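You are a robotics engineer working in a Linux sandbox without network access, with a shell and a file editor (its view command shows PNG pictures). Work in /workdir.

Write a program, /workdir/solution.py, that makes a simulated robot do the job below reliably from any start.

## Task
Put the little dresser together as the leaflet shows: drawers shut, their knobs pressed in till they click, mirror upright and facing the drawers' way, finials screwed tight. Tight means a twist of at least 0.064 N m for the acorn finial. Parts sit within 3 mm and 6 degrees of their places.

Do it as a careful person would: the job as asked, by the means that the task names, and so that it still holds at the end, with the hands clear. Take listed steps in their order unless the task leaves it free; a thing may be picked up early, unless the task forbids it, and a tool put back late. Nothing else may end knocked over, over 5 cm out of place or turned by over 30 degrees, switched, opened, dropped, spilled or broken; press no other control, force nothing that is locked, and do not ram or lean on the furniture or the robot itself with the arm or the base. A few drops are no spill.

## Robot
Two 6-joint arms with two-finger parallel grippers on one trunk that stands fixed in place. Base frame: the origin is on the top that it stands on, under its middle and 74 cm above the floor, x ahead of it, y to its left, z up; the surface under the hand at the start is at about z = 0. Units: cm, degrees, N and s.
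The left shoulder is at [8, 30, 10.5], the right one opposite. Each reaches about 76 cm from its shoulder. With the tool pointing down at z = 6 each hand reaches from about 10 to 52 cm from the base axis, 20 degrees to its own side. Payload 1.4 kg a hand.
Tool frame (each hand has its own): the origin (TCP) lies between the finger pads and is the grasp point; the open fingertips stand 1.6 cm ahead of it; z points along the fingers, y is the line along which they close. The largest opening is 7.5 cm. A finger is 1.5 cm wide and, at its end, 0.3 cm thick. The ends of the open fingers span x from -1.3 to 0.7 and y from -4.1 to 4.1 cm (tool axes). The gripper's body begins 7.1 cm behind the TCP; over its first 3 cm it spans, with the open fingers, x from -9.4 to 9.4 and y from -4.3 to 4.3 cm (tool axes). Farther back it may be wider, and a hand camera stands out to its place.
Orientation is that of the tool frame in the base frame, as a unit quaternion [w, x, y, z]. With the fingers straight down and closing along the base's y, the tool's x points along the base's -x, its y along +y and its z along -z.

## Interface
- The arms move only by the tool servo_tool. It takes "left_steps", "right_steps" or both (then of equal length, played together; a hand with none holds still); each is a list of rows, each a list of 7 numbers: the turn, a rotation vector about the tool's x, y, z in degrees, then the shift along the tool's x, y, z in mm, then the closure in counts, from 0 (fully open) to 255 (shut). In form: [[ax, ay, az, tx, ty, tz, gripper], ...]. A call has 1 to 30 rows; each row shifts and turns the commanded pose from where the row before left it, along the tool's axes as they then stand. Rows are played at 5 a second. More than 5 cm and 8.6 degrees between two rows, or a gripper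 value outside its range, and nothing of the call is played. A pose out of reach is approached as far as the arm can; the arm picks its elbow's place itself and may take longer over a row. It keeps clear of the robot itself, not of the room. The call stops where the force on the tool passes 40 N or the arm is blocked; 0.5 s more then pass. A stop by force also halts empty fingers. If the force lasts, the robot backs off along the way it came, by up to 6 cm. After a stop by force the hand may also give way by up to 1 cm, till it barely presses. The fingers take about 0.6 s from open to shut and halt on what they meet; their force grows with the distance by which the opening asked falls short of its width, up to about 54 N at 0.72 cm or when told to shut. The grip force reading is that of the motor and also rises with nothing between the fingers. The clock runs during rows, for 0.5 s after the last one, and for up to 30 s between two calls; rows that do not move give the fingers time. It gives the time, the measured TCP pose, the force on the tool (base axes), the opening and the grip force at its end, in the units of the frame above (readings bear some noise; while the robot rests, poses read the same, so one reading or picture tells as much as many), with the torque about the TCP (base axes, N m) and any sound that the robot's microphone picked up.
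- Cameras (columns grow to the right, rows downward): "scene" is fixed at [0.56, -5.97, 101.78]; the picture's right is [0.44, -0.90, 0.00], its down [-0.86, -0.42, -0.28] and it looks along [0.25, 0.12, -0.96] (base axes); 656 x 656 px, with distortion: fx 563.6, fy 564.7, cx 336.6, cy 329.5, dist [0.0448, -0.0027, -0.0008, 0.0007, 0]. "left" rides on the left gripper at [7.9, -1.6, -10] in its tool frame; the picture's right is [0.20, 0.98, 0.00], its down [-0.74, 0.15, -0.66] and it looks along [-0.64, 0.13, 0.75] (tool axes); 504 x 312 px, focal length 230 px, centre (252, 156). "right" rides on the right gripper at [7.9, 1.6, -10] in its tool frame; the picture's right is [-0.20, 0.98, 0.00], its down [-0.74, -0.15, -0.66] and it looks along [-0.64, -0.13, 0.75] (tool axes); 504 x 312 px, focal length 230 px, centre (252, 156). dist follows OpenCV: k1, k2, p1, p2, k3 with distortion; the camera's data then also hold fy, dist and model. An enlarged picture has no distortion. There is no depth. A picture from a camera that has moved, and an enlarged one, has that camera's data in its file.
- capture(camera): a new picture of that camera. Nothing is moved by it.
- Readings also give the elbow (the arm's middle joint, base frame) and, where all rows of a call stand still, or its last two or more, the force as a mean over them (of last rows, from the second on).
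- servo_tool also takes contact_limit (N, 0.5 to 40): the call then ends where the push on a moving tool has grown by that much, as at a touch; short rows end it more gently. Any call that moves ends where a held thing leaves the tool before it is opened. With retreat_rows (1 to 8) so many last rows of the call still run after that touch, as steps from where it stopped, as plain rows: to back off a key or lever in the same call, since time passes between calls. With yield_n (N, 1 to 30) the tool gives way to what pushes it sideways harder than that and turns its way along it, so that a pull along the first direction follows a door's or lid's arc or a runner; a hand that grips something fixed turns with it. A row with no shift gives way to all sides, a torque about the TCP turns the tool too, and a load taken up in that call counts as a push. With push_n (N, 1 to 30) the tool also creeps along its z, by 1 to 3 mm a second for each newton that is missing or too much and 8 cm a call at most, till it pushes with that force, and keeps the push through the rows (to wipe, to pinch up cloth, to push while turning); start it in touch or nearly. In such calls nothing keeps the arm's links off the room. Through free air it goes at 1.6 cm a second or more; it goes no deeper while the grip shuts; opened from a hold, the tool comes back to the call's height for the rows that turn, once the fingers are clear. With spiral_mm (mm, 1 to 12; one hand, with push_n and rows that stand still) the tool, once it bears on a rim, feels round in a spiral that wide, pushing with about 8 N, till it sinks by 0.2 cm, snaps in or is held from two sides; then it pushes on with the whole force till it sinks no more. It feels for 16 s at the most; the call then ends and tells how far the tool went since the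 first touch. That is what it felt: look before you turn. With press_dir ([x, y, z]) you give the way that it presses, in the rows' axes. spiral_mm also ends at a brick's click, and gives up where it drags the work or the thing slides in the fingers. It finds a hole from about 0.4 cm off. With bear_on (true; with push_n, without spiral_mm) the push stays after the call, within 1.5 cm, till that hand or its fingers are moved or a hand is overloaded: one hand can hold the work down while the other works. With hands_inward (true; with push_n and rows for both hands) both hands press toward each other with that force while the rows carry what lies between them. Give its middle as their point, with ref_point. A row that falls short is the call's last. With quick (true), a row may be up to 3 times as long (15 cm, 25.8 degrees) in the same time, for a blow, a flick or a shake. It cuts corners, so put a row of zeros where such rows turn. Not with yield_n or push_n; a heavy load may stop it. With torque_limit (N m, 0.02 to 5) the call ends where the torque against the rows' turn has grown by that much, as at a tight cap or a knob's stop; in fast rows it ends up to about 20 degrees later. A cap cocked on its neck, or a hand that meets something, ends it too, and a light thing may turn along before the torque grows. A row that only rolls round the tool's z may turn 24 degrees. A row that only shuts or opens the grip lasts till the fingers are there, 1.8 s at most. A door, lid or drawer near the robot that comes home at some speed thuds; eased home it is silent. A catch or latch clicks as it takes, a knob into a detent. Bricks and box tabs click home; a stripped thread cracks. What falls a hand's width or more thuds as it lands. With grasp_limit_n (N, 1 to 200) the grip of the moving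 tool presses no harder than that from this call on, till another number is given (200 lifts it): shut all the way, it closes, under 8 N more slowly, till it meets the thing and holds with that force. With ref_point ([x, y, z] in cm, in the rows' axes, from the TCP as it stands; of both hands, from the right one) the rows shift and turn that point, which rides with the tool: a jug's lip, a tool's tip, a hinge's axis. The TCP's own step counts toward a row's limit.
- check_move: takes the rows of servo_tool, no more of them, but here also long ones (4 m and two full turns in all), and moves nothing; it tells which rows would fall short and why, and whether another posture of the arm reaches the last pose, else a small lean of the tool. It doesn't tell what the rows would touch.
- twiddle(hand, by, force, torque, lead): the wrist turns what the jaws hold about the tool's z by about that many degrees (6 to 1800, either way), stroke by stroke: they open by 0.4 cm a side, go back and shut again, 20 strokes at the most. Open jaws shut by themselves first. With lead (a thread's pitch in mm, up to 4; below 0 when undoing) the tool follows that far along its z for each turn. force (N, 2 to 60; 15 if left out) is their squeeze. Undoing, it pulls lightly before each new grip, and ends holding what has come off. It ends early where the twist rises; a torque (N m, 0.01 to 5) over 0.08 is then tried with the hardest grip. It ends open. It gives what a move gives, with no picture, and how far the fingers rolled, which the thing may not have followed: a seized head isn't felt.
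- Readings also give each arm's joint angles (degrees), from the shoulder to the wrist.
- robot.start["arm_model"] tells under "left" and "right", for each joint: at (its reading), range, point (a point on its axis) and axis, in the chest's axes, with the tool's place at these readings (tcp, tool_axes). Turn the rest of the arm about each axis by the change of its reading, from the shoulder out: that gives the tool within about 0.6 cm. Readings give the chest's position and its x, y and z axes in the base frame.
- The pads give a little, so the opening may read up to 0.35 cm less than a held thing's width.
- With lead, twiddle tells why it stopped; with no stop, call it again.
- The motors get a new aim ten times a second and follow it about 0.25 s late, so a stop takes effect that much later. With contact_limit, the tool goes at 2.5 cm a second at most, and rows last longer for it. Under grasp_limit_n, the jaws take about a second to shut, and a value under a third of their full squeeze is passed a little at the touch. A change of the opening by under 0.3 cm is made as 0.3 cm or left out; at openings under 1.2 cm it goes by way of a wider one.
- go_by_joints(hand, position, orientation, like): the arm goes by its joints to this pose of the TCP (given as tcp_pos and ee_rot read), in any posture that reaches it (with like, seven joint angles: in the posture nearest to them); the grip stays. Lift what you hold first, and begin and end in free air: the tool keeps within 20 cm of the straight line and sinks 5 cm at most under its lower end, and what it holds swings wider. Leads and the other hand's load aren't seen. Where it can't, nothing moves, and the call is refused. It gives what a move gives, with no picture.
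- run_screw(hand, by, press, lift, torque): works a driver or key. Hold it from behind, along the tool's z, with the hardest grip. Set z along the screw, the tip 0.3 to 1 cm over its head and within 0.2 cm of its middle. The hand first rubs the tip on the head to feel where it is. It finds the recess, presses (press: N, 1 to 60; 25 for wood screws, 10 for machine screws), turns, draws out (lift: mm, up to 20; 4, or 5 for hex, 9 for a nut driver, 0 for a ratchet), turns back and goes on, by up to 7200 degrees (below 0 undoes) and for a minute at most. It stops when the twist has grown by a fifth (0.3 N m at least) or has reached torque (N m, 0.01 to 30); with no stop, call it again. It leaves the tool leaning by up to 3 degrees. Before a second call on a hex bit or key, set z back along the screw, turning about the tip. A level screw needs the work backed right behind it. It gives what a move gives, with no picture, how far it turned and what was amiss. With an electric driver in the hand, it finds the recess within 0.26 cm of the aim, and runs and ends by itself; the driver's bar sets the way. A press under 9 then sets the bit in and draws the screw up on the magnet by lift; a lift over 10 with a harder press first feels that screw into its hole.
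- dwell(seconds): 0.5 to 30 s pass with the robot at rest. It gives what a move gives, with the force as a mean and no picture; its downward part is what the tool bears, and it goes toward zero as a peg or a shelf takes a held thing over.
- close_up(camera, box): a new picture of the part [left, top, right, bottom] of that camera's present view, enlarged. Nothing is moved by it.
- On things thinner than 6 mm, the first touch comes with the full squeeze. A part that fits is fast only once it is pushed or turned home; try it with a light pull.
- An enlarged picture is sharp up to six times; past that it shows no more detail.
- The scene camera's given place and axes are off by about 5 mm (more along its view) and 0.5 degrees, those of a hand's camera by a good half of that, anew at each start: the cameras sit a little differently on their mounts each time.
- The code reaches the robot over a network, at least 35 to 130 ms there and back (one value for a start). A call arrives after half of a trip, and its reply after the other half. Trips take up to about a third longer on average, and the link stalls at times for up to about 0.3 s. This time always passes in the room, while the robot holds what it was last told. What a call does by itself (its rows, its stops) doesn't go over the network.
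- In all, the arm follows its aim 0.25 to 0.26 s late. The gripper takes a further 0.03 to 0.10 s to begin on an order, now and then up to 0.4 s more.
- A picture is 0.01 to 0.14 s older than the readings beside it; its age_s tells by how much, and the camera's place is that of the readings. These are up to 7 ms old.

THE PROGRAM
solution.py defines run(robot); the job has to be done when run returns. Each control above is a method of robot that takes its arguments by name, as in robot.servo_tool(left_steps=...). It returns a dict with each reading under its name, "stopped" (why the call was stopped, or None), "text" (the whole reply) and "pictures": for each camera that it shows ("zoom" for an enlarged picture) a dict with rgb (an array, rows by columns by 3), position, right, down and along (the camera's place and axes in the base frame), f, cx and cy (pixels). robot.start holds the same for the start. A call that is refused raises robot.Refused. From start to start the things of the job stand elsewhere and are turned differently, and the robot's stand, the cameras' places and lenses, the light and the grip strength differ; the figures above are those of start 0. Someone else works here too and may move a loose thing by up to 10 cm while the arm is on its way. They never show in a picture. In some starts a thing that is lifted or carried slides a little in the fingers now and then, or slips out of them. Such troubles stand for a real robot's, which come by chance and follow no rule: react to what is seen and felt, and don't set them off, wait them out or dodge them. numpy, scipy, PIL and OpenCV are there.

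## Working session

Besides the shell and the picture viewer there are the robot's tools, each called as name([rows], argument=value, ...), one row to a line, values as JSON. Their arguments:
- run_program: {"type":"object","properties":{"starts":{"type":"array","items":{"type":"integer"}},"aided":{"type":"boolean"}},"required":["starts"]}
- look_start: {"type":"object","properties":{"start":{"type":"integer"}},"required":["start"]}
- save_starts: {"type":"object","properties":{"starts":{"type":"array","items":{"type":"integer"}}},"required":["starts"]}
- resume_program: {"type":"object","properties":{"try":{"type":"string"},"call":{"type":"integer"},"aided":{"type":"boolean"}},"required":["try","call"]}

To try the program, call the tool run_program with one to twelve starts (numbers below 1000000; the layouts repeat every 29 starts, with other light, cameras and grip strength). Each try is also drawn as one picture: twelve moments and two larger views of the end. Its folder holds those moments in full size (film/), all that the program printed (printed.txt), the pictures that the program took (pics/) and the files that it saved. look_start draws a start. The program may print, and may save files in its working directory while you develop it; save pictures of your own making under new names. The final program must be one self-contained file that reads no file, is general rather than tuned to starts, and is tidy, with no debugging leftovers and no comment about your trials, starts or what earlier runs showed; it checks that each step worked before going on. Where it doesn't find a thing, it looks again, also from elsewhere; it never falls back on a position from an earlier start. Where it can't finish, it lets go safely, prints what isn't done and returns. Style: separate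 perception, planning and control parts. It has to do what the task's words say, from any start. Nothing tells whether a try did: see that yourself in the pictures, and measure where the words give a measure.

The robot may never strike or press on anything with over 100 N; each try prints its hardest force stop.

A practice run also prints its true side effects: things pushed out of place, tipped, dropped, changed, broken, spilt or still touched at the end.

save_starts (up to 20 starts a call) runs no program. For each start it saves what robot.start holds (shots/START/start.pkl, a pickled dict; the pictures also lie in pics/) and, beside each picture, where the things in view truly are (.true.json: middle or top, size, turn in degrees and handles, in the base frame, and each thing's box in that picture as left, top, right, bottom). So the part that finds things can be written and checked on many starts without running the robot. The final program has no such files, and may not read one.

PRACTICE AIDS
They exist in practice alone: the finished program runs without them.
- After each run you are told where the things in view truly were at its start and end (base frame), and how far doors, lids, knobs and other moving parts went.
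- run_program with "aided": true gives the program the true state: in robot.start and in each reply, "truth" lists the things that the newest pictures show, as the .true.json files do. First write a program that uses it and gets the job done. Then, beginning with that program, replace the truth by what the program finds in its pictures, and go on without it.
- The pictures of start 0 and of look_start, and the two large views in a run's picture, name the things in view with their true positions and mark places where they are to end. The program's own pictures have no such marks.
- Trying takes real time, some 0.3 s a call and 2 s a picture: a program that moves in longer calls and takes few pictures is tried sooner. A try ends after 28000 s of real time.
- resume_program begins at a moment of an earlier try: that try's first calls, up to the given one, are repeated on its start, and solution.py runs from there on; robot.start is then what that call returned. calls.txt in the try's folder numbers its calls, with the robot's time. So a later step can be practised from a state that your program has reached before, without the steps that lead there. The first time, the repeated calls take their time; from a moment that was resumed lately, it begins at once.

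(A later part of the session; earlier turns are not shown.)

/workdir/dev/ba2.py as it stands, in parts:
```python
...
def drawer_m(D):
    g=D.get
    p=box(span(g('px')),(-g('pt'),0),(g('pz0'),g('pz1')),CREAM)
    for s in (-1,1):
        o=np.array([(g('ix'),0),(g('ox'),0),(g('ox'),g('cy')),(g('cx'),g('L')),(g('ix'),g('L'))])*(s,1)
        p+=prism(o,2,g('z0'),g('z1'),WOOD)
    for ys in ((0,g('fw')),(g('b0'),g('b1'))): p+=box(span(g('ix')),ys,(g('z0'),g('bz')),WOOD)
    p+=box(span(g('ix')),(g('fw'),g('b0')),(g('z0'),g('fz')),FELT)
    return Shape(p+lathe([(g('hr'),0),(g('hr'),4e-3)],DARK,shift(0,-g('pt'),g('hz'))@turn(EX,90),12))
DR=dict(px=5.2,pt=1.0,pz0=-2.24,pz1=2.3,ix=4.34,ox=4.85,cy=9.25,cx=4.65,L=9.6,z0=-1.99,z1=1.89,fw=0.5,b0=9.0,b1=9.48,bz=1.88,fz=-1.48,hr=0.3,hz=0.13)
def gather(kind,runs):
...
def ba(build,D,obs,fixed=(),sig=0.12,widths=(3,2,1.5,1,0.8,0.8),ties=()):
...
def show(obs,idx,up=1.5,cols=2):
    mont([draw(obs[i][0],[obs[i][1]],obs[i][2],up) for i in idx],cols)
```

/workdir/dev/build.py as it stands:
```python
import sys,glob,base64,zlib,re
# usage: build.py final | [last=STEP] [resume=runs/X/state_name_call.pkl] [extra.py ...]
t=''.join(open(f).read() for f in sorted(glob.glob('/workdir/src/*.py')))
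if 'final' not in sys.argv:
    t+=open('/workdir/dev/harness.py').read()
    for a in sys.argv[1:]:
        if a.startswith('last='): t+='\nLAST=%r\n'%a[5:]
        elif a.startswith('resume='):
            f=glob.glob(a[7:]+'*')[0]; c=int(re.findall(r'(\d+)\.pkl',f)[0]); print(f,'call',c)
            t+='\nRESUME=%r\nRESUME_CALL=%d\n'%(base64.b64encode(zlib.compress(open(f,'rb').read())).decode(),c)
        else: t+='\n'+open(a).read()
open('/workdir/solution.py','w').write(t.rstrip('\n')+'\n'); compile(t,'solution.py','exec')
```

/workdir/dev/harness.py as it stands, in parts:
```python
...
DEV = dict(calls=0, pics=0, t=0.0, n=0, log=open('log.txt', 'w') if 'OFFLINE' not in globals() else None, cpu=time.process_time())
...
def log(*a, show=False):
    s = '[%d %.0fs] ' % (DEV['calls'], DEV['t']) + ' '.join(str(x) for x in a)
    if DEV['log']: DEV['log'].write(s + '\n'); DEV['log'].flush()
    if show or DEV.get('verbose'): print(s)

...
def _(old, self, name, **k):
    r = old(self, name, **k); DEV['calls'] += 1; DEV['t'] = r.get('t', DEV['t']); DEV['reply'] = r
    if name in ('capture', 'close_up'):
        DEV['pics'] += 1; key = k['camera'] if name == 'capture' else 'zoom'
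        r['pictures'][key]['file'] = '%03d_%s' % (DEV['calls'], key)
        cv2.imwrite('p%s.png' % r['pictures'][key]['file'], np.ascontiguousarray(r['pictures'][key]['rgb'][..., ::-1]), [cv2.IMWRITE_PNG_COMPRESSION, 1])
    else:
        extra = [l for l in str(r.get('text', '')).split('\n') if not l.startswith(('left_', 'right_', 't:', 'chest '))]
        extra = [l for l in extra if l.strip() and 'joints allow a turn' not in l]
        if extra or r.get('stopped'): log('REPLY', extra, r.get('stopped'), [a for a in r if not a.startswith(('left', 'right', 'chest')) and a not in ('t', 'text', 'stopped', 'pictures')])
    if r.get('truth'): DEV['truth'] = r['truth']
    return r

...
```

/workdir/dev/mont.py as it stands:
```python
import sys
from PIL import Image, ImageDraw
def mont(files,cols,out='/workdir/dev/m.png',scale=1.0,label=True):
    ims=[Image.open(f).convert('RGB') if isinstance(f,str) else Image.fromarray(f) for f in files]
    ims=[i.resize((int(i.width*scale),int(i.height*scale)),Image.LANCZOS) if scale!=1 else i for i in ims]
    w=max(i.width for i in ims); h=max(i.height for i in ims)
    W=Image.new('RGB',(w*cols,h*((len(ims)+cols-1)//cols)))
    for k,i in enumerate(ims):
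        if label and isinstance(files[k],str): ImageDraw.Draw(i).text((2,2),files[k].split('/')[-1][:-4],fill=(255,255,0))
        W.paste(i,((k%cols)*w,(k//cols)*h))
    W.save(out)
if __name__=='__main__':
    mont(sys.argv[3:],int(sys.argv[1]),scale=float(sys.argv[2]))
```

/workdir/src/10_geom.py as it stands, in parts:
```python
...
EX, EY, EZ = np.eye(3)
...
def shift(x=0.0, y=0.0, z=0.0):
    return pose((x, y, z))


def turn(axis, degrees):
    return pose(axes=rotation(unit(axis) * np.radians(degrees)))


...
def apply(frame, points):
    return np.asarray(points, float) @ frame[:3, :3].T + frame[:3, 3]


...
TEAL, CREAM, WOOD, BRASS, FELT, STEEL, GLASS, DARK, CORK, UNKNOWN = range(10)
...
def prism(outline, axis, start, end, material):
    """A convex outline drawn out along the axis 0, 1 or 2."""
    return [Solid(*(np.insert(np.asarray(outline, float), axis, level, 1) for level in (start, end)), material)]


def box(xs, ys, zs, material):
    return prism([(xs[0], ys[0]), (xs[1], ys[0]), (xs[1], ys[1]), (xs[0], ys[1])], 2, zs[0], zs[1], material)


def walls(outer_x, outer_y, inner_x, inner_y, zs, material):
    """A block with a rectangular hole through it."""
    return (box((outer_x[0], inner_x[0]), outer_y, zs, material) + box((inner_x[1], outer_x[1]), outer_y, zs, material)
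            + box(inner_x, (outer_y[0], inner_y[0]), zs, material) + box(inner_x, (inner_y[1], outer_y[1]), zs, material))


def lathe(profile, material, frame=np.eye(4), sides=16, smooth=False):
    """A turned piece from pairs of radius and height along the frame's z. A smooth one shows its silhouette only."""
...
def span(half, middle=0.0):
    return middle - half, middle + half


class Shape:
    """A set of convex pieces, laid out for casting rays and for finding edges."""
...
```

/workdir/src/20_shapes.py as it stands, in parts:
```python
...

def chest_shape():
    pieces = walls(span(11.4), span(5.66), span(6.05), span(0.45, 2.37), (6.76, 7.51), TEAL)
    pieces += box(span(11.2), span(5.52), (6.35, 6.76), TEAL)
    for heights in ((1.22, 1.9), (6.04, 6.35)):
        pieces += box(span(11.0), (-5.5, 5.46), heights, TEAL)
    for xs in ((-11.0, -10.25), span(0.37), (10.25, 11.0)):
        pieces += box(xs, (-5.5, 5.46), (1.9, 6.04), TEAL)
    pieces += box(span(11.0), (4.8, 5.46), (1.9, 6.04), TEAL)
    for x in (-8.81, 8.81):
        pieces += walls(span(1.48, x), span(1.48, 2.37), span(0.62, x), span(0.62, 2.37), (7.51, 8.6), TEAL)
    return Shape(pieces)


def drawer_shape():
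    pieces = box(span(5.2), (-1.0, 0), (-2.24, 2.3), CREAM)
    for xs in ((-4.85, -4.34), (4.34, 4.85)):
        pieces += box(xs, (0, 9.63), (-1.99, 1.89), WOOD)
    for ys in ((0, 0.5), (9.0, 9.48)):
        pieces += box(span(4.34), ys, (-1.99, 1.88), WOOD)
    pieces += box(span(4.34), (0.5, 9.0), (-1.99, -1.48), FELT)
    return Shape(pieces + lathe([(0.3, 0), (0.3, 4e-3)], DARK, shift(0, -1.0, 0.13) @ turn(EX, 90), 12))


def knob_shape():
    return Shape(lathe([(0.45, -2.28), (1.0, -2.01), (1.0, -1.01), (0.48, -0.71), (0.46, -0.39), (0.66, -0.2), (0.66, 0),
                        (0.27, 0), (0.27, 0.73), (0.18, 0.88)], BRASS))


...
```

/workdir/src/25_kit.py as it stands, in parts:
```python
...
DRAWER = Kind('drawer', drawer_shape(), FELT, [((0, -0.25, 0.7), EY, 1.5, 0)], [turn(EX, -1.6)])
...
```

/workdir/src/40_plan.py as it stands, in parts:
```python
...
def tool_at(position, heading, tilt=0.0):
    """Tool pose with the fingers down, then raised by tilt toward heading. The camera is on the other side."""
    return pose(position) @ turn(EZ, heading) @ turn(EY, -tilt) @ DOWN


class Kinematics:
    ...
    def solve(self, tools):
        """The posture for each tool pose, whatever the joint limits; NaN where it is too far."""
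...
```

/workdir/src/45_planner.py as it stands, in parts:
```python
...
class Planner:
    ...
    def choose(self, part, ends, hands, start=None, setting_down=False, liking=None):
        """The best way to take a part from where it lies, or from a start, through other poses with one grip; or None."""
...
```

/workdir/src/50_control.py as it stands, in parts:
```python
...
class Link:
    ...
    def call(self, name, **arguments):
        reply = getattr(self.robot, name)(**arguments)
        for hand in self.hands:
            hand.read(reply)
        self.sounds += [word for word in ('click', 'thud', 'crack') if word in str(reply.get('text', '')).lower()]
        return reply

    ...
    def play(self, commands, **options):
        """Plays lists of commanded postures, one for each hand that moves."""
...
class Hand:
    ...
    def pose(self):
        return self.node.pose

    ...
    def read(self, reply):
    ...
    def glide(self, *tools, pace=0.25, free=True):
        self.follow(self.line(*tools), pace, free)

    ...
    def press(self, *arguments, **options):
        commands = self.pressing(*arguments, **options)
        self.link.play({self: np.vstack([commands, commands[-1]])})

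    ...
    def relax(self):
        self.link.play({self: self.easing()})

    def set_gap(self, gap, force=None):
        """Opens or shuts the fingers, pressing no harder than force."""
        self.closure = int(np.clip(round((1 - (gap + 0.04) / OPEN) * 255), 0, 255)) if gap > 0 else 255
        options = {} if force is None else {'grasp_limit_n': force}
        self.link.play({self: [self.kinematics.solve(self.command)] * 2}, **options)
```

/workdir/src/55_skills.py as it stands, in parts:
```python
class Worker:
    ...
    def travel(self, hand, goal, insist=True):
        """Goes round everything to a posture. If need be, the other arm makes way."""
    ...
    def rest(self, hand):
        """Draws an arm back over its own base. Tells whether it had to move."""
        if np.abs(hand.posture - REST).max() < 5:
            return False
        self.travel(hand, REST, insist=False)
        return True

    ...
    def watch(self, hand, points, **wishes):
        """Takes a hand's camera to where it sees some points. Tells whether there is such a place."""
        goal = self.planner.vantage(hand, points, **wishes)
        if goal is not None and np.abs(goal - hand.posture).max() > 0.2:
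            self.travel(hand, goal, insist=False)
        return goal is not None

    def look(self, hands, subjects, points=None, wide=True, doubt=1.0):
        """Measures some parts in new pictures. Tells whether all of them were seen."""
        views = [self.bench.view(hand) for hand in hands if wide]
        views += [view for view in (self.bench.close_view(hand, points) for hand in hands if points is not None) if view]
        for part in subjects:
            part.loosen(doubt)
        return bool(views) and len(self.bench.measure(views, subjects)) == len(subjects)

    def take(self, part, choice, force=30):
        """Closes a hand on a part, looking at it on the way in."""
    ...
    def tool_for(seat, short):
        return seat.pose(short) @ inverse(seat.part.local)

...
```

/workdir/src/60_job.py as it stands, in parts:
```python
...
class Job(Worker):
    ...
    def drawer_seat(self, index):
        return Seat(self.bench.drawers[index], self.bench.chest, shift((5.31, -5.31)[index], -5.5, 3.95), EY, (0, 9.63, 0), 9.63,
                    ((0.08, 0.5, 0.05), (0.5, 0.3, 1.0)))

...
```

View /workdir/dev/m.png

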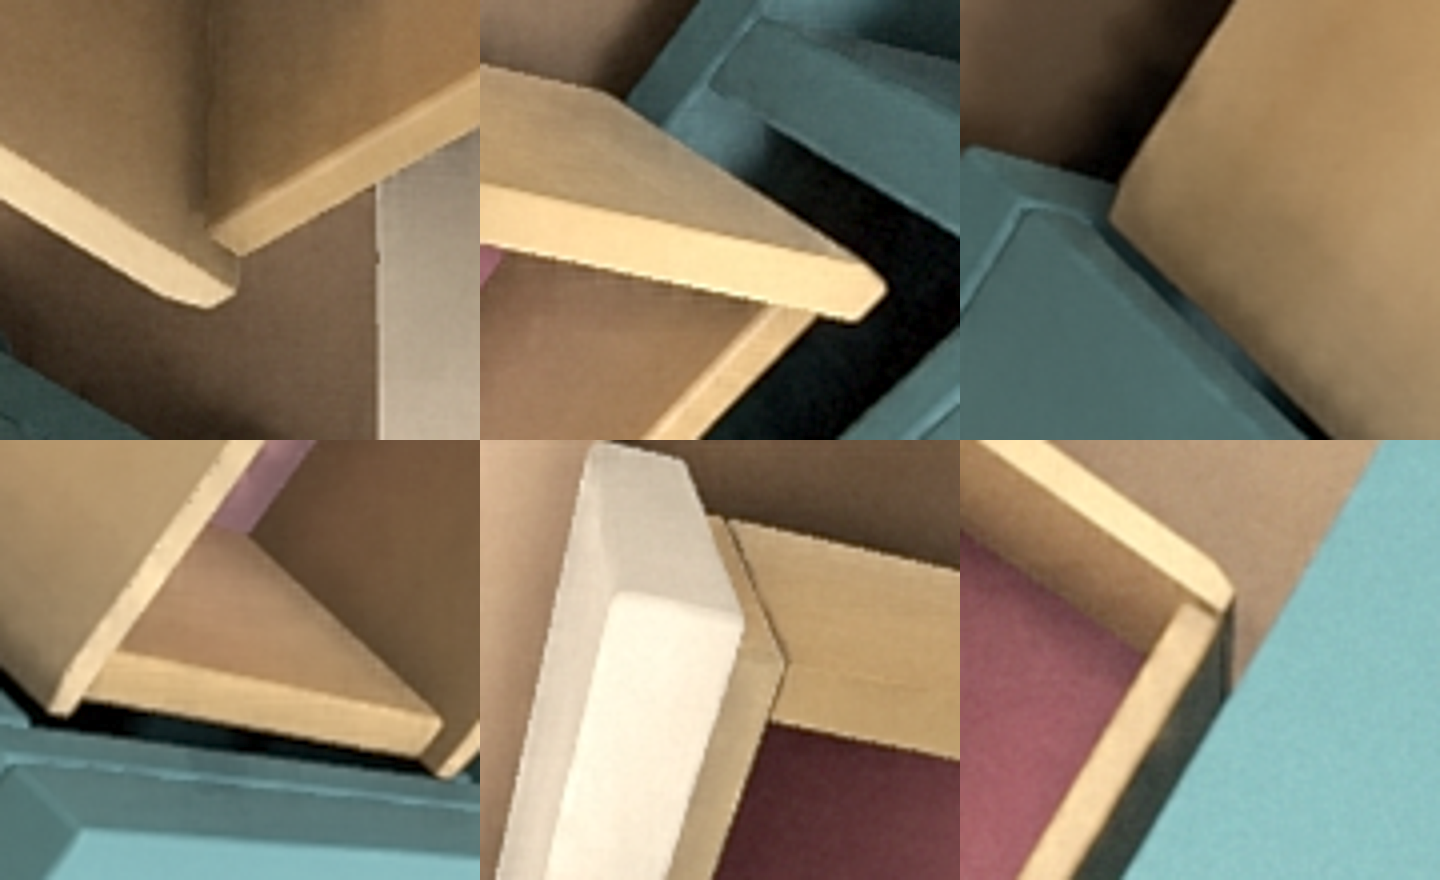

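```bash
cd /workdir/dev; python3 - <<'E'
import re
s=open('/workdir/src/20_shapes.py').read()
a=s.index('def chest_shape'); b=s.index('def knob_shape')
s=s[:a]+'''def chest_shape():
    depth, body = span(5.635), (-5.635, 5.31)
    pieces = walls(span(7.9), depth, span(6.055), span(0.45, 2.07), (6.6, 7.4), TEAL) + box(span(11.39), depth, (6.08, 6.6), TEAL)
    pieces += box(span(10.99), body, (1.21, 1.92), TEAL) + box(span(10.99), (4.8, 5.31), (1.92, 6.08), TEAL)
    for xs in ((-10.99, -10.215), span(0.385), (10.215, 10.99)):
        pieces += box(xs, body, (1.92, 6.08), TEAL)
    for x, xs in ((-8.8, (-11.39, -7.9)), (8.8, (7.9, 11.39))):
        hole = span(0.627, x), span(0.627, 2.07)
        pieces += walls(xs, depth, *hole, (6.6, 7.4), TEAL) + walls(span(1.48, x), span(1.48, 2.07), *hole, (7.4, 8.59), TEAL)
    return Shape(pieces)


def drawer_shape():
    pieces = box(span(5.19), (-0.99, 0), span(2.3), CREAM)
    for side in (-1, 1):
        wall = np.array([(4.32, 0), (4.82, 0), (4.82, 9.25), (4.64, 9.6), (4.32, 9.6)]) * (side, 1)
        pieces += prism(wall, 2, -1.96, 1.93, WOOD)
    pieces += box(span(4.32), (0, 0.4), (-1.96, 1.93), WOOD) + box(span(4.32), (9.1, 9.6), (-1.96, 1.6), WOOD)
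    pieces += box(span(4.32), (0.4, 9.1), (-1.96, -1.46), FELT)
    return Shape(pieces + lathe([(0.32, 0), (0.32, 4e-3)], DARK, shift(0, -0.99, 0.1) @ turn(EX, 90), 12))


'''+s[b:]
open('/workdir/src/20_shapes.py','w').write(s)
s=open('ba2.py').read()
s=s.replace("for ys in ((0,g('fw')),(g('b0'),g('b1'))): p+=box(span(g('ix')),ys,(g('z0'),g('bz')),WOOD)","p+=box(span(g('ix')),(0,g('fw')),(g('z0'),g('fwz')),WOOD)+box(span(g('ix')),(g('b0'),g('b1')),(g('z0'),g('bz')),WOOD)")
s=re.sub(r"DR=dict\(.*\)","DR=dict(px=5.19,pt=0.99,pz0=-2.3,pz1=2.3,ix=4.32,ox=4.82,cy=9.25,cx=4.64,L=9.6,z0=-1.96,z1=1.93,fw=0.4,fwz=1.93,b0=9.1,b1=9.6,bz=1.6,fz=-1.46,hr=0.32,hz=0.1)",s)
open('ba2.py','w').write(s)
E
cat > t13.py <<'E'
from ba2 import *
obs=gather(DRAWER,[('013_start0',None),('014_start0',[59,61,70,75,80,84]),('012_start7',None)]); print(len(obs))
ba(drawer_m,DR,obs,fixed=('L',),ties=[({'pz0':1,'pz1':1},0)],widths=(2,1.5,1,0.8,0.8,0.6))
idx=[i for i,o in enumerate(obs) if o[0].meta['file'][:3] in ('033','036','074','075','061') and o[5].startswith('013') ]
show(obs,idx+[len(obs)-1],1.45)
E
time python3 t13.py
```

```text
72
ev 0.588 ev 0.618 ev 0.630 ev 0.638 ev 0.641 ev 0.640 
px=5.162(7) pt=0.989(3) pz0=-2.348(13) pz1=2.348(13) ix=4.311(4) ox=4.809(4) cy=9.265(13) cx=4.656(14) z0=-1.919(17) z1=1.974(15) fw=0.507(6) fwz=1.951(25) b0=9.089(7) b1=9.709(9) bz=1.610(15) fz=-1.418(16) hr=0.320(14) hz=0.141(24)
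real	0m31.814s
user	0m42.743s
sys	0m0.238s
```

View /workdir/dev/m.png

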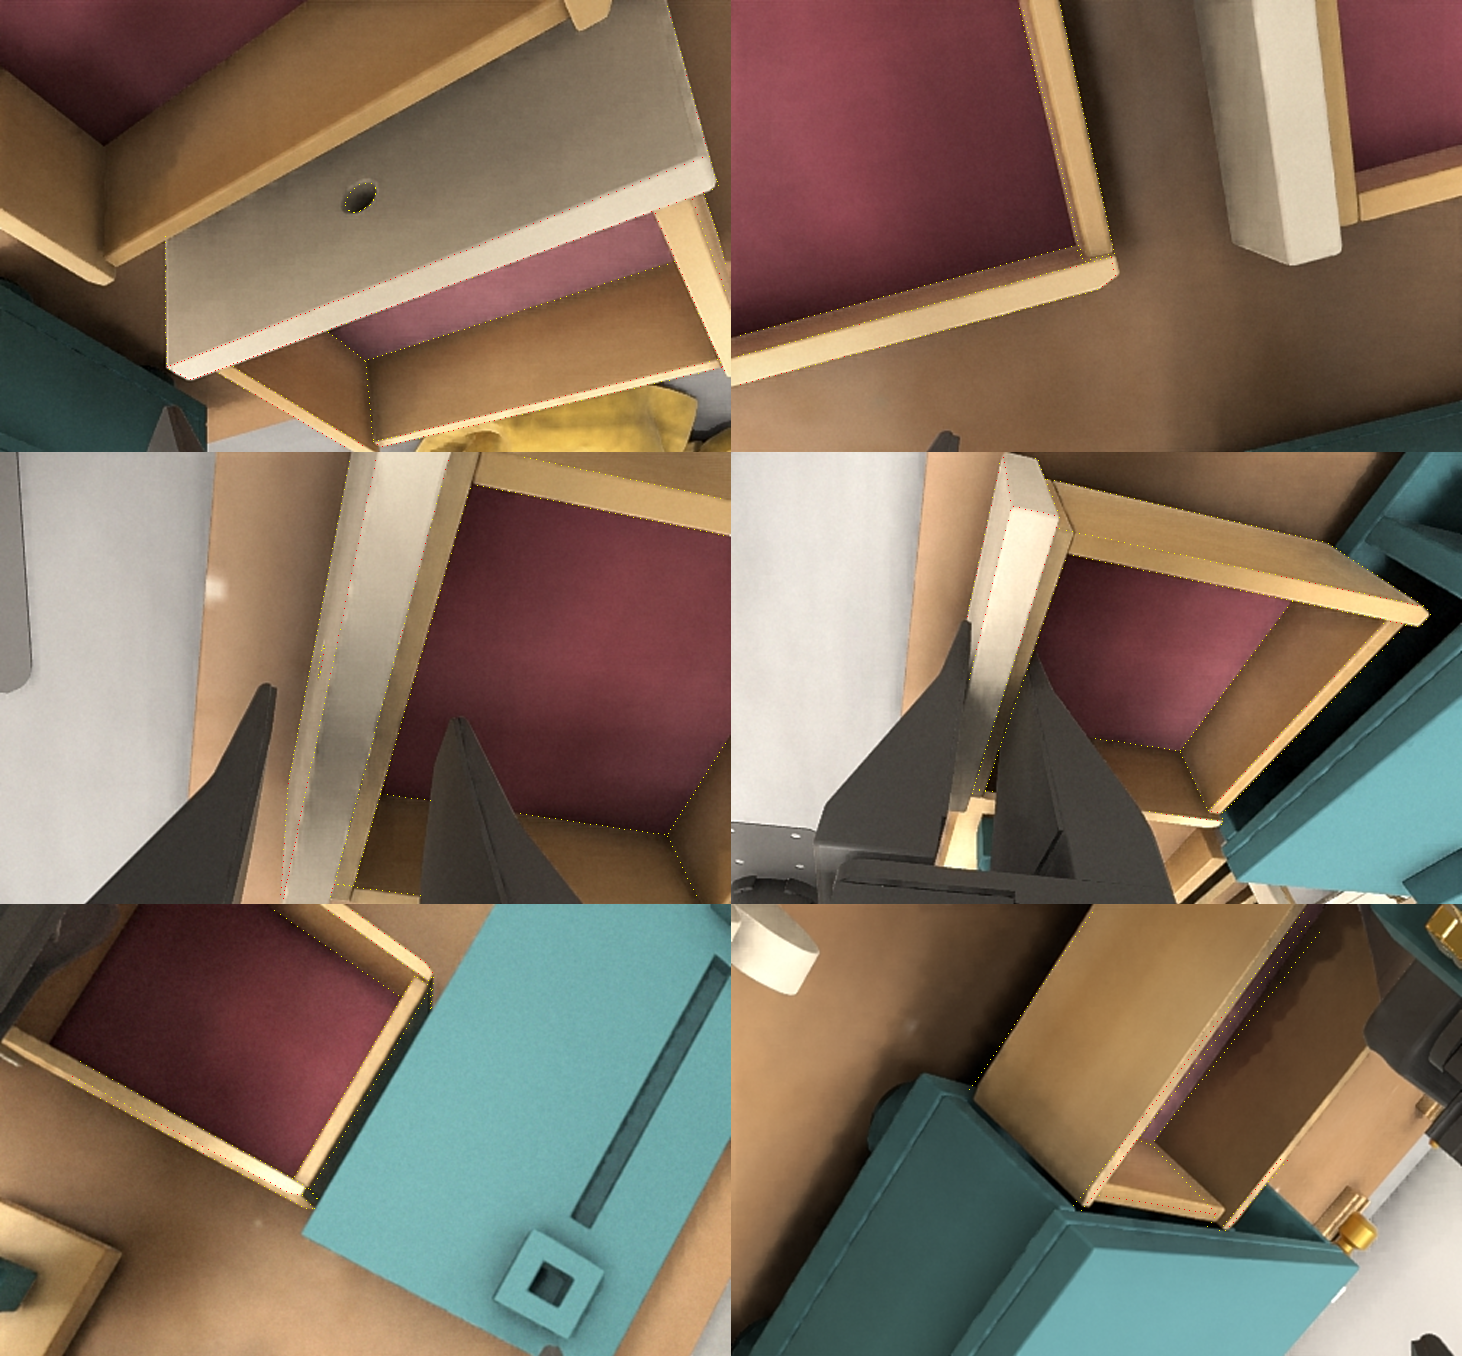

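```bash
cd /workdir/dev; cat > x3.py <<'E'
def state(h,tag):
    r=DEV['reply']; log(tag,h.side,'F',np.array(r[h.side+'_force']),'M',np.array(r[h.side+'_moment']),'lead',h.kinematics.solve(h.command)-h.joints,'tip',apply(h.pose,(0,0,1.6)),show=True)
def shoot(self,hand,part,point,toward,size=2.0):
    pts=apply(part.pose,np.array(point)+size*np.array(list(itertools.product((-1,1),repeat=3))))
    try:
        if not self.watch(hand,pts*0.2+0.8*pts.mean(0),toward=np.array(toward,float)): return log('no vantage',point)
    except Trouble as t: return log('trouble',t)
    self.look([hand],[part]); self.look([hand],[part],pts,False,0.3)
def test(self):
    B=self.bench; L,R=self.link.hands; C=B.chest
    R.set_gap(0)
    tool=lambda z: C.pose@tool_at((4,0,z+1.65),150,0)
    self.travel(R,R.kinematics.solve(tool(9.6))); self.look([R],[C]); R.glide(tool(7.9)); state(R,'above')
    R.glide(tool(7.3),pace=0.08,free=False); state(R,'touch')
    for f,s in ((10,0),(20,0.5),(30,0.66)):
        R.press(tool(7.4),-f*EZ,apply(tool(7.4),(0,0,1.65)),0,8,s); state(R,'press %d'%f)
    self.look([R],[C]); state(R,'looked')
    L.glide(shift(z=-1)@L.pose); state(R,'left moved')
    self.link.play({R:[R.kinematics.solve(R.command)]*2}); state(R,'zero rows')
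    R.relax(); state(R,'relaxed'); R.glide(tool(11)); state(R,'up'); self.look([R],[C])
    R.glide(tool(13)); state(R,'up2')
    q=Rotation.from_matrix(R.command[:3,:3]).as_quat()
    try:
        r=self.link.call('go_by_joints',hand='right',position=[float(v) for v in R.command[:3,3]],orientation=[float(v) for v in np.roll(q,1)]); state(R,'gbj'); print(r['text'])
    except Exception as e: print('refused',e)
    R.glide(tool(11)); state(R,'down'); R.glide(tool(13)); state(R,'up2')
    self.rest(R)
    D=B.drawers[0]; seat=self.drawer_seat(0)
    ch=self.planner.choose(D,[seat.pose(11.5),seat.pose(3)],[L]); self.take(D,ch); L.glide(shift(z=3.2)@L.pose)
    self.travel(L,L.kinematics.solve(shift(z=7)@self.tool_for(seat,11.5)))
    for point,toward,s in (((4.8,8.5,0),(0,1,-0.2),2.2),((4.8,4,0),(0,1,-0.3),5),((0,9.6,0),(-1,0.6,-0.3),4),((4.8,-0.5,0),(0.3,1,-0.2),2.5),((2,-1,0),(1,1,-0.3),3)):
        shoot(self,R,D,point,toward,s)
_steps=Job.steps
Job.steps=lambda self: _steps(self)[:2]+[('x',None),('test',lambda: test(self))]
E
cd ..; sed -i 's/shift((5.31, -5.31)\[index\], -5.5, 3.95), EY, (0, 9.63, 0), 9.63/shift((5.3, -5.3)[index], -5.635, 3.97), EY, (0, 9.6, 0), 9.6/' src/60_job.py; python3 dev/build.py resume=runs/013_start0/state_drawer0 dev/x3.py
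```

```text
runs/013_start0/state_drawer0_56.pkl call 56
```

resume_program(try="013_start0", call=56)

```text
start 0: the program ran to its end; ended at 107 s after 9 calls; force stops 0; side effects: mini chest is still touched; picture: runs/015_start0/film.png
truly, at the start (base frame, cm): little teal chest middle [26.8, 3.8, 4.9], turned -90.0 degrees; little drawer middle [21.5, 24.2, 2.8], turned -90.0 degrees; little drawer middle [35.0, 24.3, 2.8], turned -90.0 degrees; scalloped rail middle [26.4, -19.7, 2.4], turned -90.0 degrees; mirror post middle [19.3, -14.3, 8.4], turned -90.0 degrees; mirror post middle [19.4, -20.3, 8.4], turned 90.0 degrees; arched mirror middle [34.4, -19.7, 7.8], turned -90.0 degrees; brass drawer knob middle [20.7, 35.3, 2.4], turned -90.0 degrees; brass drawer knob middle [28.7, 35.3, 2.4], turned -90.0 degrees; acorn finial middle [16.5, -26.1, 1.8], turned 158.0 degrees; acorn finial middle [29.7, -29.8, 1.8], turned 124.0 degrees; yellow t-shirt middle [58.9, 20.6, 3.5], its own corners (two of the hem, then the upper outer ends) [[61.3, 14.6, 0.1], [56.6, 19.7, 0.1], [60.0, 31.2, 0.1], [62.8, 23.0, 0.1]], the middle of its top edge [61.0, 22.2, 7.7], 17% lying open; dresser leaflet middle [58.4, -11.0, 13.3], turned -90.0 degrees; dresser project board middle [28.7, 3.8, 1.4], turned -90.0 degrees
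truly, at the end (base frame, cm): little teal chest middle [32.7, 3.7, 4.9], turned -90.0 degrees; little drawer middle [21.5, 24.2, 2.8], turned -90.0 degrees; little drawer middle [35.0, 24.3, 2.8], turned -90.0 degrees; mirror post middle [19.3, -14.3, 8.4], turned -90.0 degrees; arched mirror middle [34.4, -19.7, 7.8], turned -90.0 degrees; brass drawer knob middle [20.8, 35.3, 2.4], turned -90.0 degrees; brass drawer knob middle [28.8, 35.3, 2.4], turned -90.0 degrees; acorn finial middle [29.7, -29.8, 1.8], turned 124.0 degrees; dresser project board middle [28.7, 3.8, 1.4], turned -90.0 degrees; dresser leaflet middle [58.4, -11.0, 13.3], turned -90.0 degrees; yellow t-shirt middle [58.9, 20.6, 3.5], its own corners (two of the hem, then the upper outer ends) [[61.3, 14.6, 0.1], [56.6, 19.7, 0.1], [60.0, 31.2, 0.1], [62.8, 23.0, 0.1]], the middle of its top edge [61.0, 22.2, 7.7], 17% lying open
[60 98s] above right F [7.3 7.5 4.6] M [-0.09  0.01 -0.1 ] lead [ 0.53 -1.04  0.57 -1.08  0.71  0.84] tip [31.76 -0.33  8.19]
[61 100s] touch right F [7.7 7.3 5.1] M [-0.02  0.05  0.06] lead [ 0.64 -1.19  1.48 -2.19  0.42 -0.76] tip [31.74 -0.34  8.23]
[62 102s] press 10 right F [ 4.6  3.9 10.6] M [-0.04  0.05 -0.02] lead [ 0.13  2.22  1.35 -3.13  0.89 -0.14] tip [31.73 -0.31  8.03]
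[63 105s] press 20 right F [-5.1 -6.1 13.9] M [ 0.08 -0.11  0.01] lead [ 0.13  5.01  2.42 -5.29  1.14 -0.14] tip [31.72 -0.28  7.92]
[64 107s] press 30 right F [-2.7 -5.3 24.7] M [ 0.14 -0.13 -0.03] lead [ 0.03  7.35  4.01 -7.87  1.65 -0.03] tip [31.65 -0.24  7.77]
[65 107s] FAILED test KeyError('right_force')
[65 107s] Traceback (most recent call last):
  File "solution.py", line 2007, in run
    try: job.attempt(name, step) if hasattr(job, 'attempt') else step()
                                                                 ~~~~^^
  File "solution.py", line 2051, in <lambda>
    Job.steps=lambda self: _steps(self)[:2]+[('x',None),('test',lambda: test(self))]
                                                                        ~~~~^^^^^^
  File "solution.py", line 2034, in test
    self.look([R],[C]); state(R,'looked')
                        ~~~~~^^^^^^^^^^^^
  File "solution.py", line 2019, in state
    r=DEV['reply']; log(tag,h.side,'F',np.array(r[h.side+'_force']),'M',np.array(r[h.side+'_moment']),'lead',h.kinematics.solve(h.command)-h.joints,'tip',apply(h.pose,(0,0,1.6)),show=True)
                                                ~^^^^^^^^^^^^^^^^^
KeyError: 'right_force'

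[65 107s] end pics 2 cpu 0 wall 29
```

```bash
cd /workdir; cat runs/015_start0/log.txt | cut -c1-220 | head -20; sed -i "s/; DEV\['reply'\] = r$//; s/^        extra = \[l for l in str/        DEV['reply'] = r\n&/" dev/harness.py; python3 dev/build.py resume=runs/013_start0/state_drawer0 dev/x3.py
```

```text
[56 91s] == test
[57 92s]   gap right 0 None -> 0.0 37.7
[57 92s]   near limit right [ 49.8  40.  -38.   -2.1  -1.3   6.4]
[58 96s]  travel right to [31.78 -0.63 12.06] q [ 50.  40. -38.  -2.   0.   9.] left [ 0.21  0.69 -0.68  0.05  0.59 -0.19] cpu 0.1
[59 96s]   measure 1 chest ev 0.85/129 mv 0.11/0.3 hands 0.00/0.0 0.39/0.3 cpu 0.1
[60 98s]   glide right want [ 0.1  -0.28  4.13 -3.82  0.31  0.31] left [ 0.11 -0.27 -0.47  0.14 -0.09 -0.29] err [0.01 0.13 0.35]
[60 98s] above right F [7.3 7.5 4.6] M [-0.09  0.01 -0.1 ] lead [ 0.53 -1.04  0.57 -1.08  0.71  0.84] tip [31.76 -0.33  8.19]
[61 100s]   glide right want [ 0.11 -0.49  1.27 -1.37 -0.09 -0.29] left [ 0.12 -0.18  0.87 -1.08 -0.09 -0.2 ] err [ 0.03  0.14 -0.28]
[61 100s] touch right F [7.7 7.3 5.1] M [-0.02  0.05  0.06] lead [ 0.64 -1.19  1.48 -2.19  0.42 -0.76] tip [31.74 -0.34  8.23]
[62 102s]   press right [ -0.  -0. -10.] (0, 8, 0) moved [-0.01  0.03 -0.19] turned [-0.4  0.3  0.3]
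[62 102s] press 10 right F [ 4.6  3.9 10.6] M [-0.04  0.05 -0.02] lead [ 0.13  2.22  1.35 -3.13  0.89 -0.14] tip [31.73 -0.31  8.03]
[63 105s]   press right [ -0.  -0. -20.] (0, 8, 0.5) moved [-0.01  0.04 -0.11] turned [-0.2  0.3  0.3]
[63 105s] press 20 right F [-5.1 -6.1 13.9] M [ 0.08 -0.11  0.01] lead [ 0.13  5.01  2.42 -5.29  1.14 -0.14] tip [31.72 -0.28  7.92]
[64 107s]   press right [ -0.  -0. -30.] (0, 8, 0.66) moved [-0.07  0.04 -0.15] turned [-0.5  0.5  0.3]
[64 107s] press 30 right F [-2.7 -5.3 24.7] M [ 0.14 -0.13 -0.03] lead [ 0.03  7.35  4.01 -7.87  1.65 -0.03] tip [31.65 -0.24  7.77]
[65 107s]   measure 1 chest ev 0.88/114 mv 0.14/0.1 hands 0.00/0.0 0.38/0.6 cpu 0.1
[65 107s] FAILED test KeyError('right_force')
[65 107s] Traceback (most recent call last):
  File "solution.py", line 2007, in run
    try: job.attempt(name, step) if hasattr(job, 'attempt') else step()
runs/013_start0/state_drawer0_56.pkl call 56
```

resume_program(try="013_start0", call=56)

```text
start 0: the program ran to its end; ended at 112 s after 12 calls; force stops 0; side effects: none; picture: runs/016_start0/film.png
truly, at the start (base frame, cm): little teal chest middle [26.8, 3.8, 4.9], turned -90.0 degrees; little drawer middle [21.5, 24.2, 2.8], turned -90.0 degrees; little drawer middle [35.0, 24.3, 2.8], turned -90.0 degrees; scalloped rail middle [26.4, -19.7, 2.4], turned -90.0 degrees; mirror post middle [19.3, -14.3, 8.4], turned -90.0 degrees; mirror post middle [19.4, -20.3, 8.4], turned 90.0 degrees; arched mirror middle [34.4, -19.7, 7.8], turned -90.0 degrees; brass drawer knob middle [20.7, 35.3, 2.4], turned -90.0 degrees; brass drawer knob middle [28.7, 35.3, 2.4], turned -90.0 degrees; acorn finial middle [16.5, -26.1, 1.8], turned 158.0 degrees; acorn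 finial middle [29.7, -29.8, 1.8], turned 124.0 degrees; yellow t-shirt middle [58.9, 20.6, 3.5], its own corners (two of the hem, then the upper outer ends) [[61.3, 14.6, 0.1], [56.6, 19.7, 0.1], [60.0, 31.2, 0.1], [62.8, 23.0, 0.1]], the middle of its top edge [61.0, 22.2, 7.7], 17% lying open; dresser leaflet middle [58.4, -11.0, 13.3], turned -90.0 degrees; dresser project board middle [28.7, 3.8, 1.4], turned -90.0 degrees
truly, at the end (base frame, cm): little teal chest middle [32.7, 3.8, 4.9], turned -90.0 degrees; little drawer middle [21.5, 24.2, 2.8], turned -90.0 degrees; little drawer middle [35.0, 24.3, 2.8], turned -90.0 degrees; mirror post middle [19.3, -14.3, 8.4], turned -90.0 degrees; arched mirror middle [34.4, -19.7, 7.8], turned -90.0 degrees; brass drawer knob middle [20.8, 35.3, 2.4], turned -90.0 degrees; brass drawer knob middle [28.8, 35.3, 2.4], turned -90.0 degrees; acorn finial middle [29.7, -29.8, 1.8], turned 124.0 degrees; dresser project board middle [28.7, 3.8, 1.4], turned -90.0 degrees; dresser leaflet middle [58.4, -11.0, 13.3], turned -90.0 degrees; yellow t-shirt middle [58.9, 20.6, 3.5], its own corners (two of the hem, then the upper outer ends) [[61.3, 14.6, 0.1], [56.6, 19.7, 0.1], [60.0, 31.2, 0.1], [62.8, 23.0, 0.1]], the middle of its top edge [61.0, 22.2, 7.7], 17% lying open
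[60 98s] above right F [7.3 7.6 4.7] M [-0.09  0.01 -0.1 ] lead [ 0.53 -1.04  0.57 -1.08  0.71  0.74] tip [31.76 -0.34  8.19]
[61 100s] touch right F [7.7 6.  5.7] M [-0.04  0.07  0.05] lead [ 0.64 -1.29  1.48 -2.19  0.42 -0.93] tip [31.75 -0.35  8.16]
[62 102s] press 10 right F [ 3.3  3.3 10.5] M [-0.05  0.02 -0.01] lead [ 0.13  2.24  1.44 -3.25  0.89 -0.23] tip [31.73 -0.32  8.07]
[63 105s] press 20 right F [-5.  -6.  13.9] M [ 0.09 -0.11  0.01] lead [ 0.13  4.92  2.52 -5.39  1.14 -0.23] tip [31.71 -0.28  7.9 ]
[64 107s] press 30 right F [ 0.4 -1.3 26.3] M [-0.02 -0.05  0.01] lead [ 0.13  7.48  4.13 -7.74  1.55 -0.21] tip [31.61 -0.35  7.64]
[65 107s] looked right F [ 0.4 -1.3 26.3] M [-0.02 -0.05  0.01] lead [ 0.13  7.48  4.13 -7.74  1.55 -0.21] tip [31.81 -0.36  8.1 ]
[66 109s] left moved right F [-0.3 -0.9 26.5] M [-0.03 -0.03 -0.02] lead [ 0.13  7.48  4.13 -7.74  1.55 -0.21] tip [31.81 -0.36  8.1 ]
[67 110s] zero rows right F [-1.2 -0.1 27. ] M [ 0.03 -0.01 -0.04] lead [ 0.13  7.48  4.13 -7.74  1.55 -0.21] tip [31.81 -0.36  8.1 ]
[68 112s] relaxed right F [-2.7 -3.4  0.2] M [ 0.07 -0.04  0.04] lead [ 0.2   0.13  0.28 -0.56  0.26  0.07] tip [31.95 -0.43  8.6 ]
[68 112s] FAILED test Trouble('a pose is out of reach')
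[68 112s] end pics 2 cpu 0 wall 38
```

```bash
cd /workdir; sed -i "s/tool=lambda z: C.pose@tool_at((4,0,z+1.65),150,0)/tool=lambda z: C.pose@tool_at((4,0,z),140,20)@shift(z=-1.65)/" dev/x3.py; python3 dev/build.py resume=runs/013_start0/state_drawer0 dev/x3.py
```

```text
runs/013_start0/state_drawer0_56.pkl call 56
```

resume_program(try="013_start0", call=56)

```text
start 0: the program ran to its end; ended at 166 s after 43 calls; force stops 0; side effects: mini drawer0 is still touched; picture: runs/017_start0/film.png
truly, at the start (base frame, cm): little teal chest middle [26.8, 3.8, 4.9], turned -90.0 degrees; little drawer middle [21.5, 24.2, 2.8], turned -90.0 degrees; little drawer middle [35.0, 24.3, 2.8], turned -90.0 degrees; scalloped rail middle [26.4, -19.7, 2.4], turned -90.0 degrees; mirror post middle [19.3, -14.3, 8.4], turned -90.0 degrees; mirror post middle [19.4, -20.3, 8.4], turned 90.0 degrees; arched mirror middle [34.4, -19.7, 7.8], turned -90.0 degrees; brass drawer knob middle [20.7, 35.3, 2.4], turned -90.0 degrees; brass drawer knob middle [28.7, 35.3, 2.4], turned -90.0 degrees; acorn finial middle [16.5, -26.1, 1.8], turned 158.0 degrees; acorn finial middle [29.7, -29.8, 1.8], turned 124.0 degrees; yellow t-shirt middle [58.9, 20.6, 3.5], its own corners (two of the hem, then the upper outer ends) [[61.3, 14.6, 0.1], [56.6, 19.7, 0.1], [60.0, 31.2, 0.1], [62.8, 23.0, 0.1]], the middle of its top edge [61.0, 22.2, 7.7], 17% lying open; dresser leaflet middle [58.4, -11.0, 13.3], turned -90.0 degrees; dresser project board middle [28.7, 3.8, 1.4], turned -90.0 degrees
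truly, at the end (base frame, cm): little teal chest middle [32.7, 3.7, 4.9], turned -90.0 degrees; little drawer middle [19.4, -2.5, 11.3], turned -90.0 degrees; little drawer middle [35.0, 24.3, 2.8], turned -90.0 degrees; scalloped rail middle [26.4, -19.7, 2.4], turned -90.0 degrees; mirror post middle [19.3, -14.3, 8.4], turned -90.0 degrees; mirror post middle [19.4, -20.3, 8.4], turned 90.0 degrees; arched mirror middle [34.4, -19.7, 7.8], turned -90.0 degrees; brass drawer knob middle [20.8, 35.3, 2.4], turned -90.0 degrees; brass drawer knob middle [28.8, 35.3, 2.4], turned -90.0 degrees; acorn finial middle [16.5, -26.1, 1.8], turned 158.0 degrees; acorn finial middle [29.7, -29.8, 1.8], turned 124.0 degrees; dresser project board middle [28.7, 3.8, 1.4], turned -90.0 degrees; dresser leaflet middle [58.4, -11.0, 13.3], turned -90.0 degrees
5 2.6] M [-0.09  0.03 -0.1 ] lead [-0.36 -0.62  0.94 -1.21  1.12  0.33] tip [31.79 -0.42  8.48]
[61 100s] touch right F [2.4 3.7 5. ] M [-0.13  0.03 -0.07] lead [-0.3  -0.62  1.72 -1.89  1.17  0.33] tip [31.8  -0.26  8.32]
[62 102s] press 10 right F [-0.1  1.   8.4] M [-0.13 -0.05 -0.05] lead [-0.2   2.16  2.21  2.26  0.65  0.33] tip [31.71 -0.31  8.2 ]
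[63 105s] press 20 right F [-2.6 -1.9 17.7] M [-0.05 -0.09 -0.03] lead [-0.2   5.25  4.15  4.78  0.64  0.22] tip [31.59 -0.46  8.02]
[64 107s] press 30 right F [-0.6  0.8 28.8] M [-0.02 -0.12 -0.08] lead [-0.3   7.6   6.45  7.31  0.53  0.2 ] tip [31.3  -0.64  7.31]
[65 107s] looked right F [-0.6  0.8 28.8] M [-0.02 -0.12 -0.08] lead [-0.3   7.6   6.45  7.31  0.53  0.2 ] tip [31.74 -0.2   8.34]
[66 109s] left moved right F [-0.7  1.  27.9] M [-0.07 -0.11 -0.04] lead [-0.2   7.6   6.45  7.31  0.53  0.2 ] tip [31.79 -0.25  8.34]
[67 110s] zero rows right F [-0.1  1.6 28.2] M [-0.06 -0.12 -0.03] lead [-0.2   7.6   6.45  7.31  0.53  0.2 ] tip [31.79 -0.25  8.34]
[68 112s] relaxed right F [-1.2 -0.7  4. ] M [ 0.   -0.04 -0.07] lead [0.15 0.73 0.63 0.28 0.28 0.39] tip [32.13  0.03  9.14]
[69 114s] up right F [-3.7 -4.7 -3.4] M [ 0.06 -0.08 -0.02] lead [ 0.15  1.13 -1.31  1.05  0.28  0.39] tip [31.77 -0.33 11.94]
[71 116s] up2 right F [-6.1 -5.2 -5. ] M [ 0.07 -0.08 -0.11] lead [-0.31  0.95 -0.8   0.66  0.28  0.29] tip [31.87 -0.35 13.77]
[72 117s] gbj right F [-5.4 -3.7 -2.9] M [ 0.06 -0.03 -0.07] lead [-0.31  0.95 -0.8   0.66  0.28  0.29] tip [31.87 -0.35 13.77]
t: 116.6
left_tcp_pos: [28.39, 30.08, 18.75]
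left_ee_rot: [0.267, 0.023, 0.963, -0.002]
left_force: [2.8, 0.1, 2.8]
left_moment: [0.05, 0.11, -0.04]
left_finger_gap: 4.7
left_grasp_force: 0.1
left_joint angles: [-0.6, -27.6, 0.0, 113.6, 63.0, 88.8, -3.0]
left_elbow: [-4.2, 29.9, 33.89]
right_tcp_pos: [32.28, -0.26, 15.68]
right_ee_rot: [0.167, -0.381, 0.905, 0.085]
right_force: [-5.4, -3.7, -2.9]
right_moment: [0.06, -0.03, -0.07]
right_finger_gap: 0.0
right_grasp_force: 37.7
right_joint angles: [48.0, 17.7, 0.0, 77.0, 63.7, 89.4, 2.4]
right_elbow: [12.71, -22.5, 35.71]
chest position: [-0.01, -0.0, 10.49]
chest axes: [[1.0, 0.0, 0.0], [0.0, 1.0, 0.0], [0.0, 0.0, 1.0]]
[73 118s] down right F [4.4 5.1 3. ] M [-0.03  0.11  0.02] lead [-0.26 -0.85  0.31 -0.61 -0.41 -0.29] tip [31.86 -0.36 11.22]
[74 120s] up2 right F [-3.8 -4.3 -4.7] M [ 0.09 -0.11 -0.01] lead [-0.16  0.81 -1.34  1.04  0.27 -0.1 ] tip [31.78 -0.33 13.55]
[99 165s] end pics 15 cpu 4 wall 120
```

```bash
cd /workdir/runs/017_start0; grep -v glide log.txt | tail -24 | cut -c1-200; python3 ../../dev/mont.py 3 1 $(ls p*zoom.png | tail -5) p065_right.png
```

```text
[75 124s]  travel right to [ 27.47 -30.05  19.66] q [  0. -28.  22. -24.   0.   0.] left [-0.1   0.32  0.49 -0.33  0.18 -0.44] cpu 0.0
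[75 124s] take drawer left z [-0.03  0.   -1.  ] x [ 0.01  1.   -0.  ] depth 0.7 score 3.85
[76 125s]   gap left 2.9 None -> 3.1 0.1
[77 130s]  travel left to [16.45 24.66  8.29] q [-42. -28.  45. -16.  -1. -49.] left [ 0.07 -0.67  0.07 -0.42 -0.06 -0.12] cpu 0.0
[78 130s]   measure 1 drawer ev 0.83/320 mv 0.26/0.2 hands 0.21/0.5 0.00/0.0 cpu 0.2
[80 132s]   measure 1 drawer ev 0.69/320 mv 0.02/0.0 hands 0.19/0.3 0.00/0.0 cpu 0.1
[82 136s]   gap left 0 30 -> 1.48 29.0
[84 143s]  travel left to [14.48 -1.66 12.93] q [-77.  22. -12. -10.  -0. -14.] left [ 0.11  0.28 -0.05  0.59 -0.07  0.06] cpu 0.2
[85 147s]  travel right to [ 28.91 -13.15  12.62] q [ 24. -22.  38. -52.  30.  35.] left [-0.02 -0.09 -0.46  0.38 -0.15  0.1 ] cpu 0.0
[86 147s]   measure 1 drawer ev 0.69/193 mv 0.21/1.9 hands 0.00/0.0 0.42/0.6 cpu 0.3
[87 147s]   measure 1 drawer ev 0.82/185 mv 0.03/0.3 hands 0.00/0.0 0.17/0.3 cpu 0.2
[88 150s]  travel right to [ 26.55 -10.71  12.81] q [ 27. -15.  32. -41.  39.  55.] left [-0.03 -0.27  0.27 -0.12  0.28  0.17] cpu 0.0
[89 150s]   measure 1 drawer ev 0.73/178 mv 0.30/1.2 hands 0.00/0.0 0.34/0.5 cpu 0.2
[90 150s]   measure 1 drawer ev 0.74/194 mv 0.01/0.2 hands 0.00/0.0 0.06/0.1 cpu 0.2
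[91 155s]  travel right to [31.71 -1.53 16.81] q [ 34.   2.  13. -38.  48. 100.] left [ 0.26  0.18  0.25 -0.22  0.26  0.95] cpu 0.0
[92 155s]   measure 1 drawer ev 0.74/305 mv 0.21/0.9 hands 0.00/0.0 0.30/0.4 cpu 0.2
[93 155s]   measure 1 drawer ev 0.74/320 mv 0.02/0.3 hands 0.00/0.0 0.05/0.1 cpu 0.2
[94 163s]  travel right to [ 21.8  -12.75  12.09] q [ 28.  -3.  22. -20.  33.  23.] left [-0.13 -0.32  0.01 -0.13 -0.94 -1.9 ] cpu 0.1
[95 163s]   measure 1 drawer ev 0.71/224 mv 0.14/1.8 hands 0.00/0.0 0.24/0.7 cpu 0.2
[96 163s]   measure 1 drawer ev 0.65/288 mv 0.03/0.5 hands 0.00/0.0 0.07/0.1 cpu 0.1
[97 165s]  travel right to [ 22.41 -13.85  11.42] q [ 16. -13.  37. -31.  52.  42.] left [ 0.   -0.01 -0.27  0.29  0.62 -1.01] cpu 0.0
[98 165s]   measure 1 drawer ev 0.83/80 mv 0.09/0.8 hands 0.00/0.0 0.25/0.4 cpu 0.1
[99 165s]   measure 1 drawer ev 0.78/151 mv 0.04/0.5 hands 0.00/0.0 0.06/0.3 cpu 0.1
[99 165s] end pics 15 cpu 4 wall 120
```

View /workdir/dev/m.png

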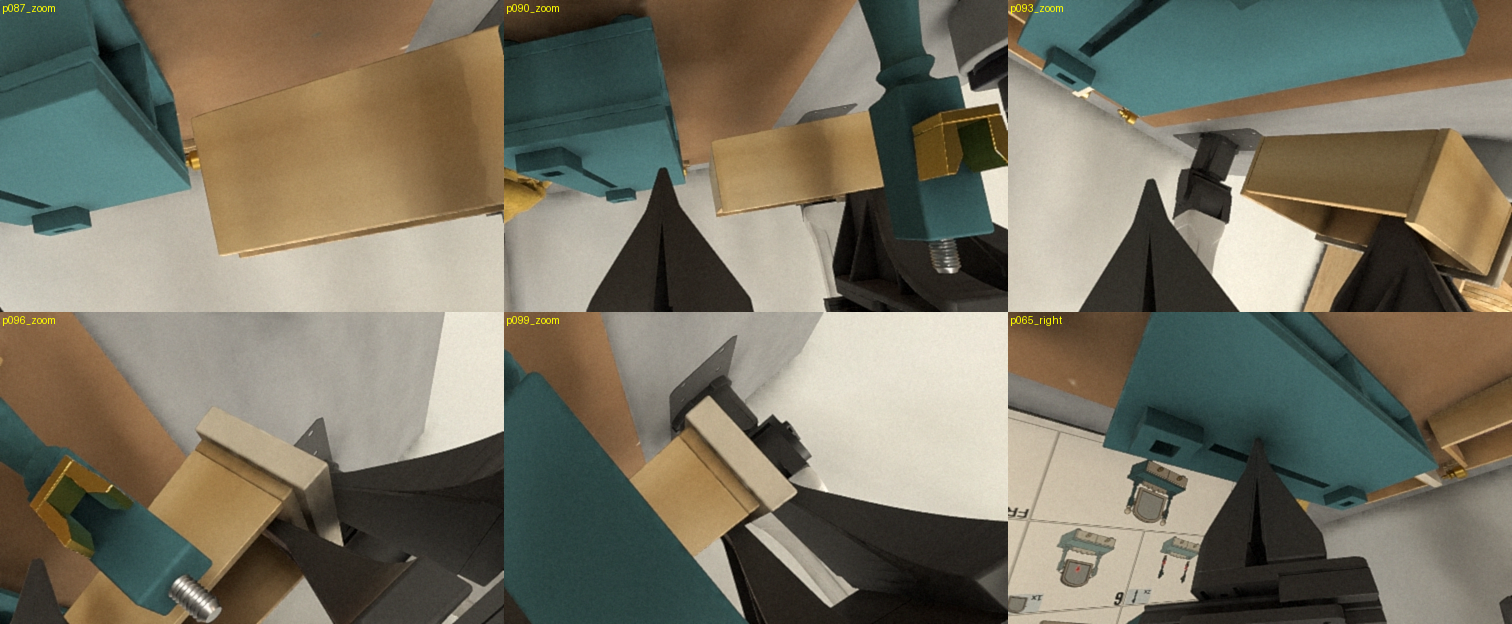

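```bash
cd /workdir/dev; cat > t13.py <<'E'
from ba2 import *
obs=gather(DRAWER,[('013_start0',None),('014_start0',[59,61,70,75,80,84]),('017_start0',None)]); print(len(obs))
ba(drawer_m,DR,obs,fixed=('px',),ties=[({'pz0':1,'pz1':1},0),({'L':1,'b1':-1},0)],widths=(3,2,1.5,1,0.8,0.8,0.6))
idx=[i for i,o in enumerate(obs) if o[0].meta['file'][:3] in ('087','090','093','096','099') and o[5].startswith('017') or o[0].meta['file'][:3]=='033']
show(obs,idx,1.45)
E
time python3 t13.py
```

```text
44
ev 0.695 ev 0.732 ev 0.732 ev 0.737 ev 0.732 ev 0.737 ev 0.733 
pt=0.987(4) pz0=-2.319(11) pz1=2.319(11) ix=4.332(4) ox=4.829(4) cy=9.306(23) cx=4.656(12) L=9.649(13) z0=-1.977(15) z1=1.915(12) fw=0.506(6) fwz=1.919(22) b0=9.124(12) b1=9.649(13) bz=1.568(14) fz=-1.483(15) hr=0.326(14) hz=0.097(23)
real	0m23.538s
user	0m32.510s
sys	0m0.205s
```

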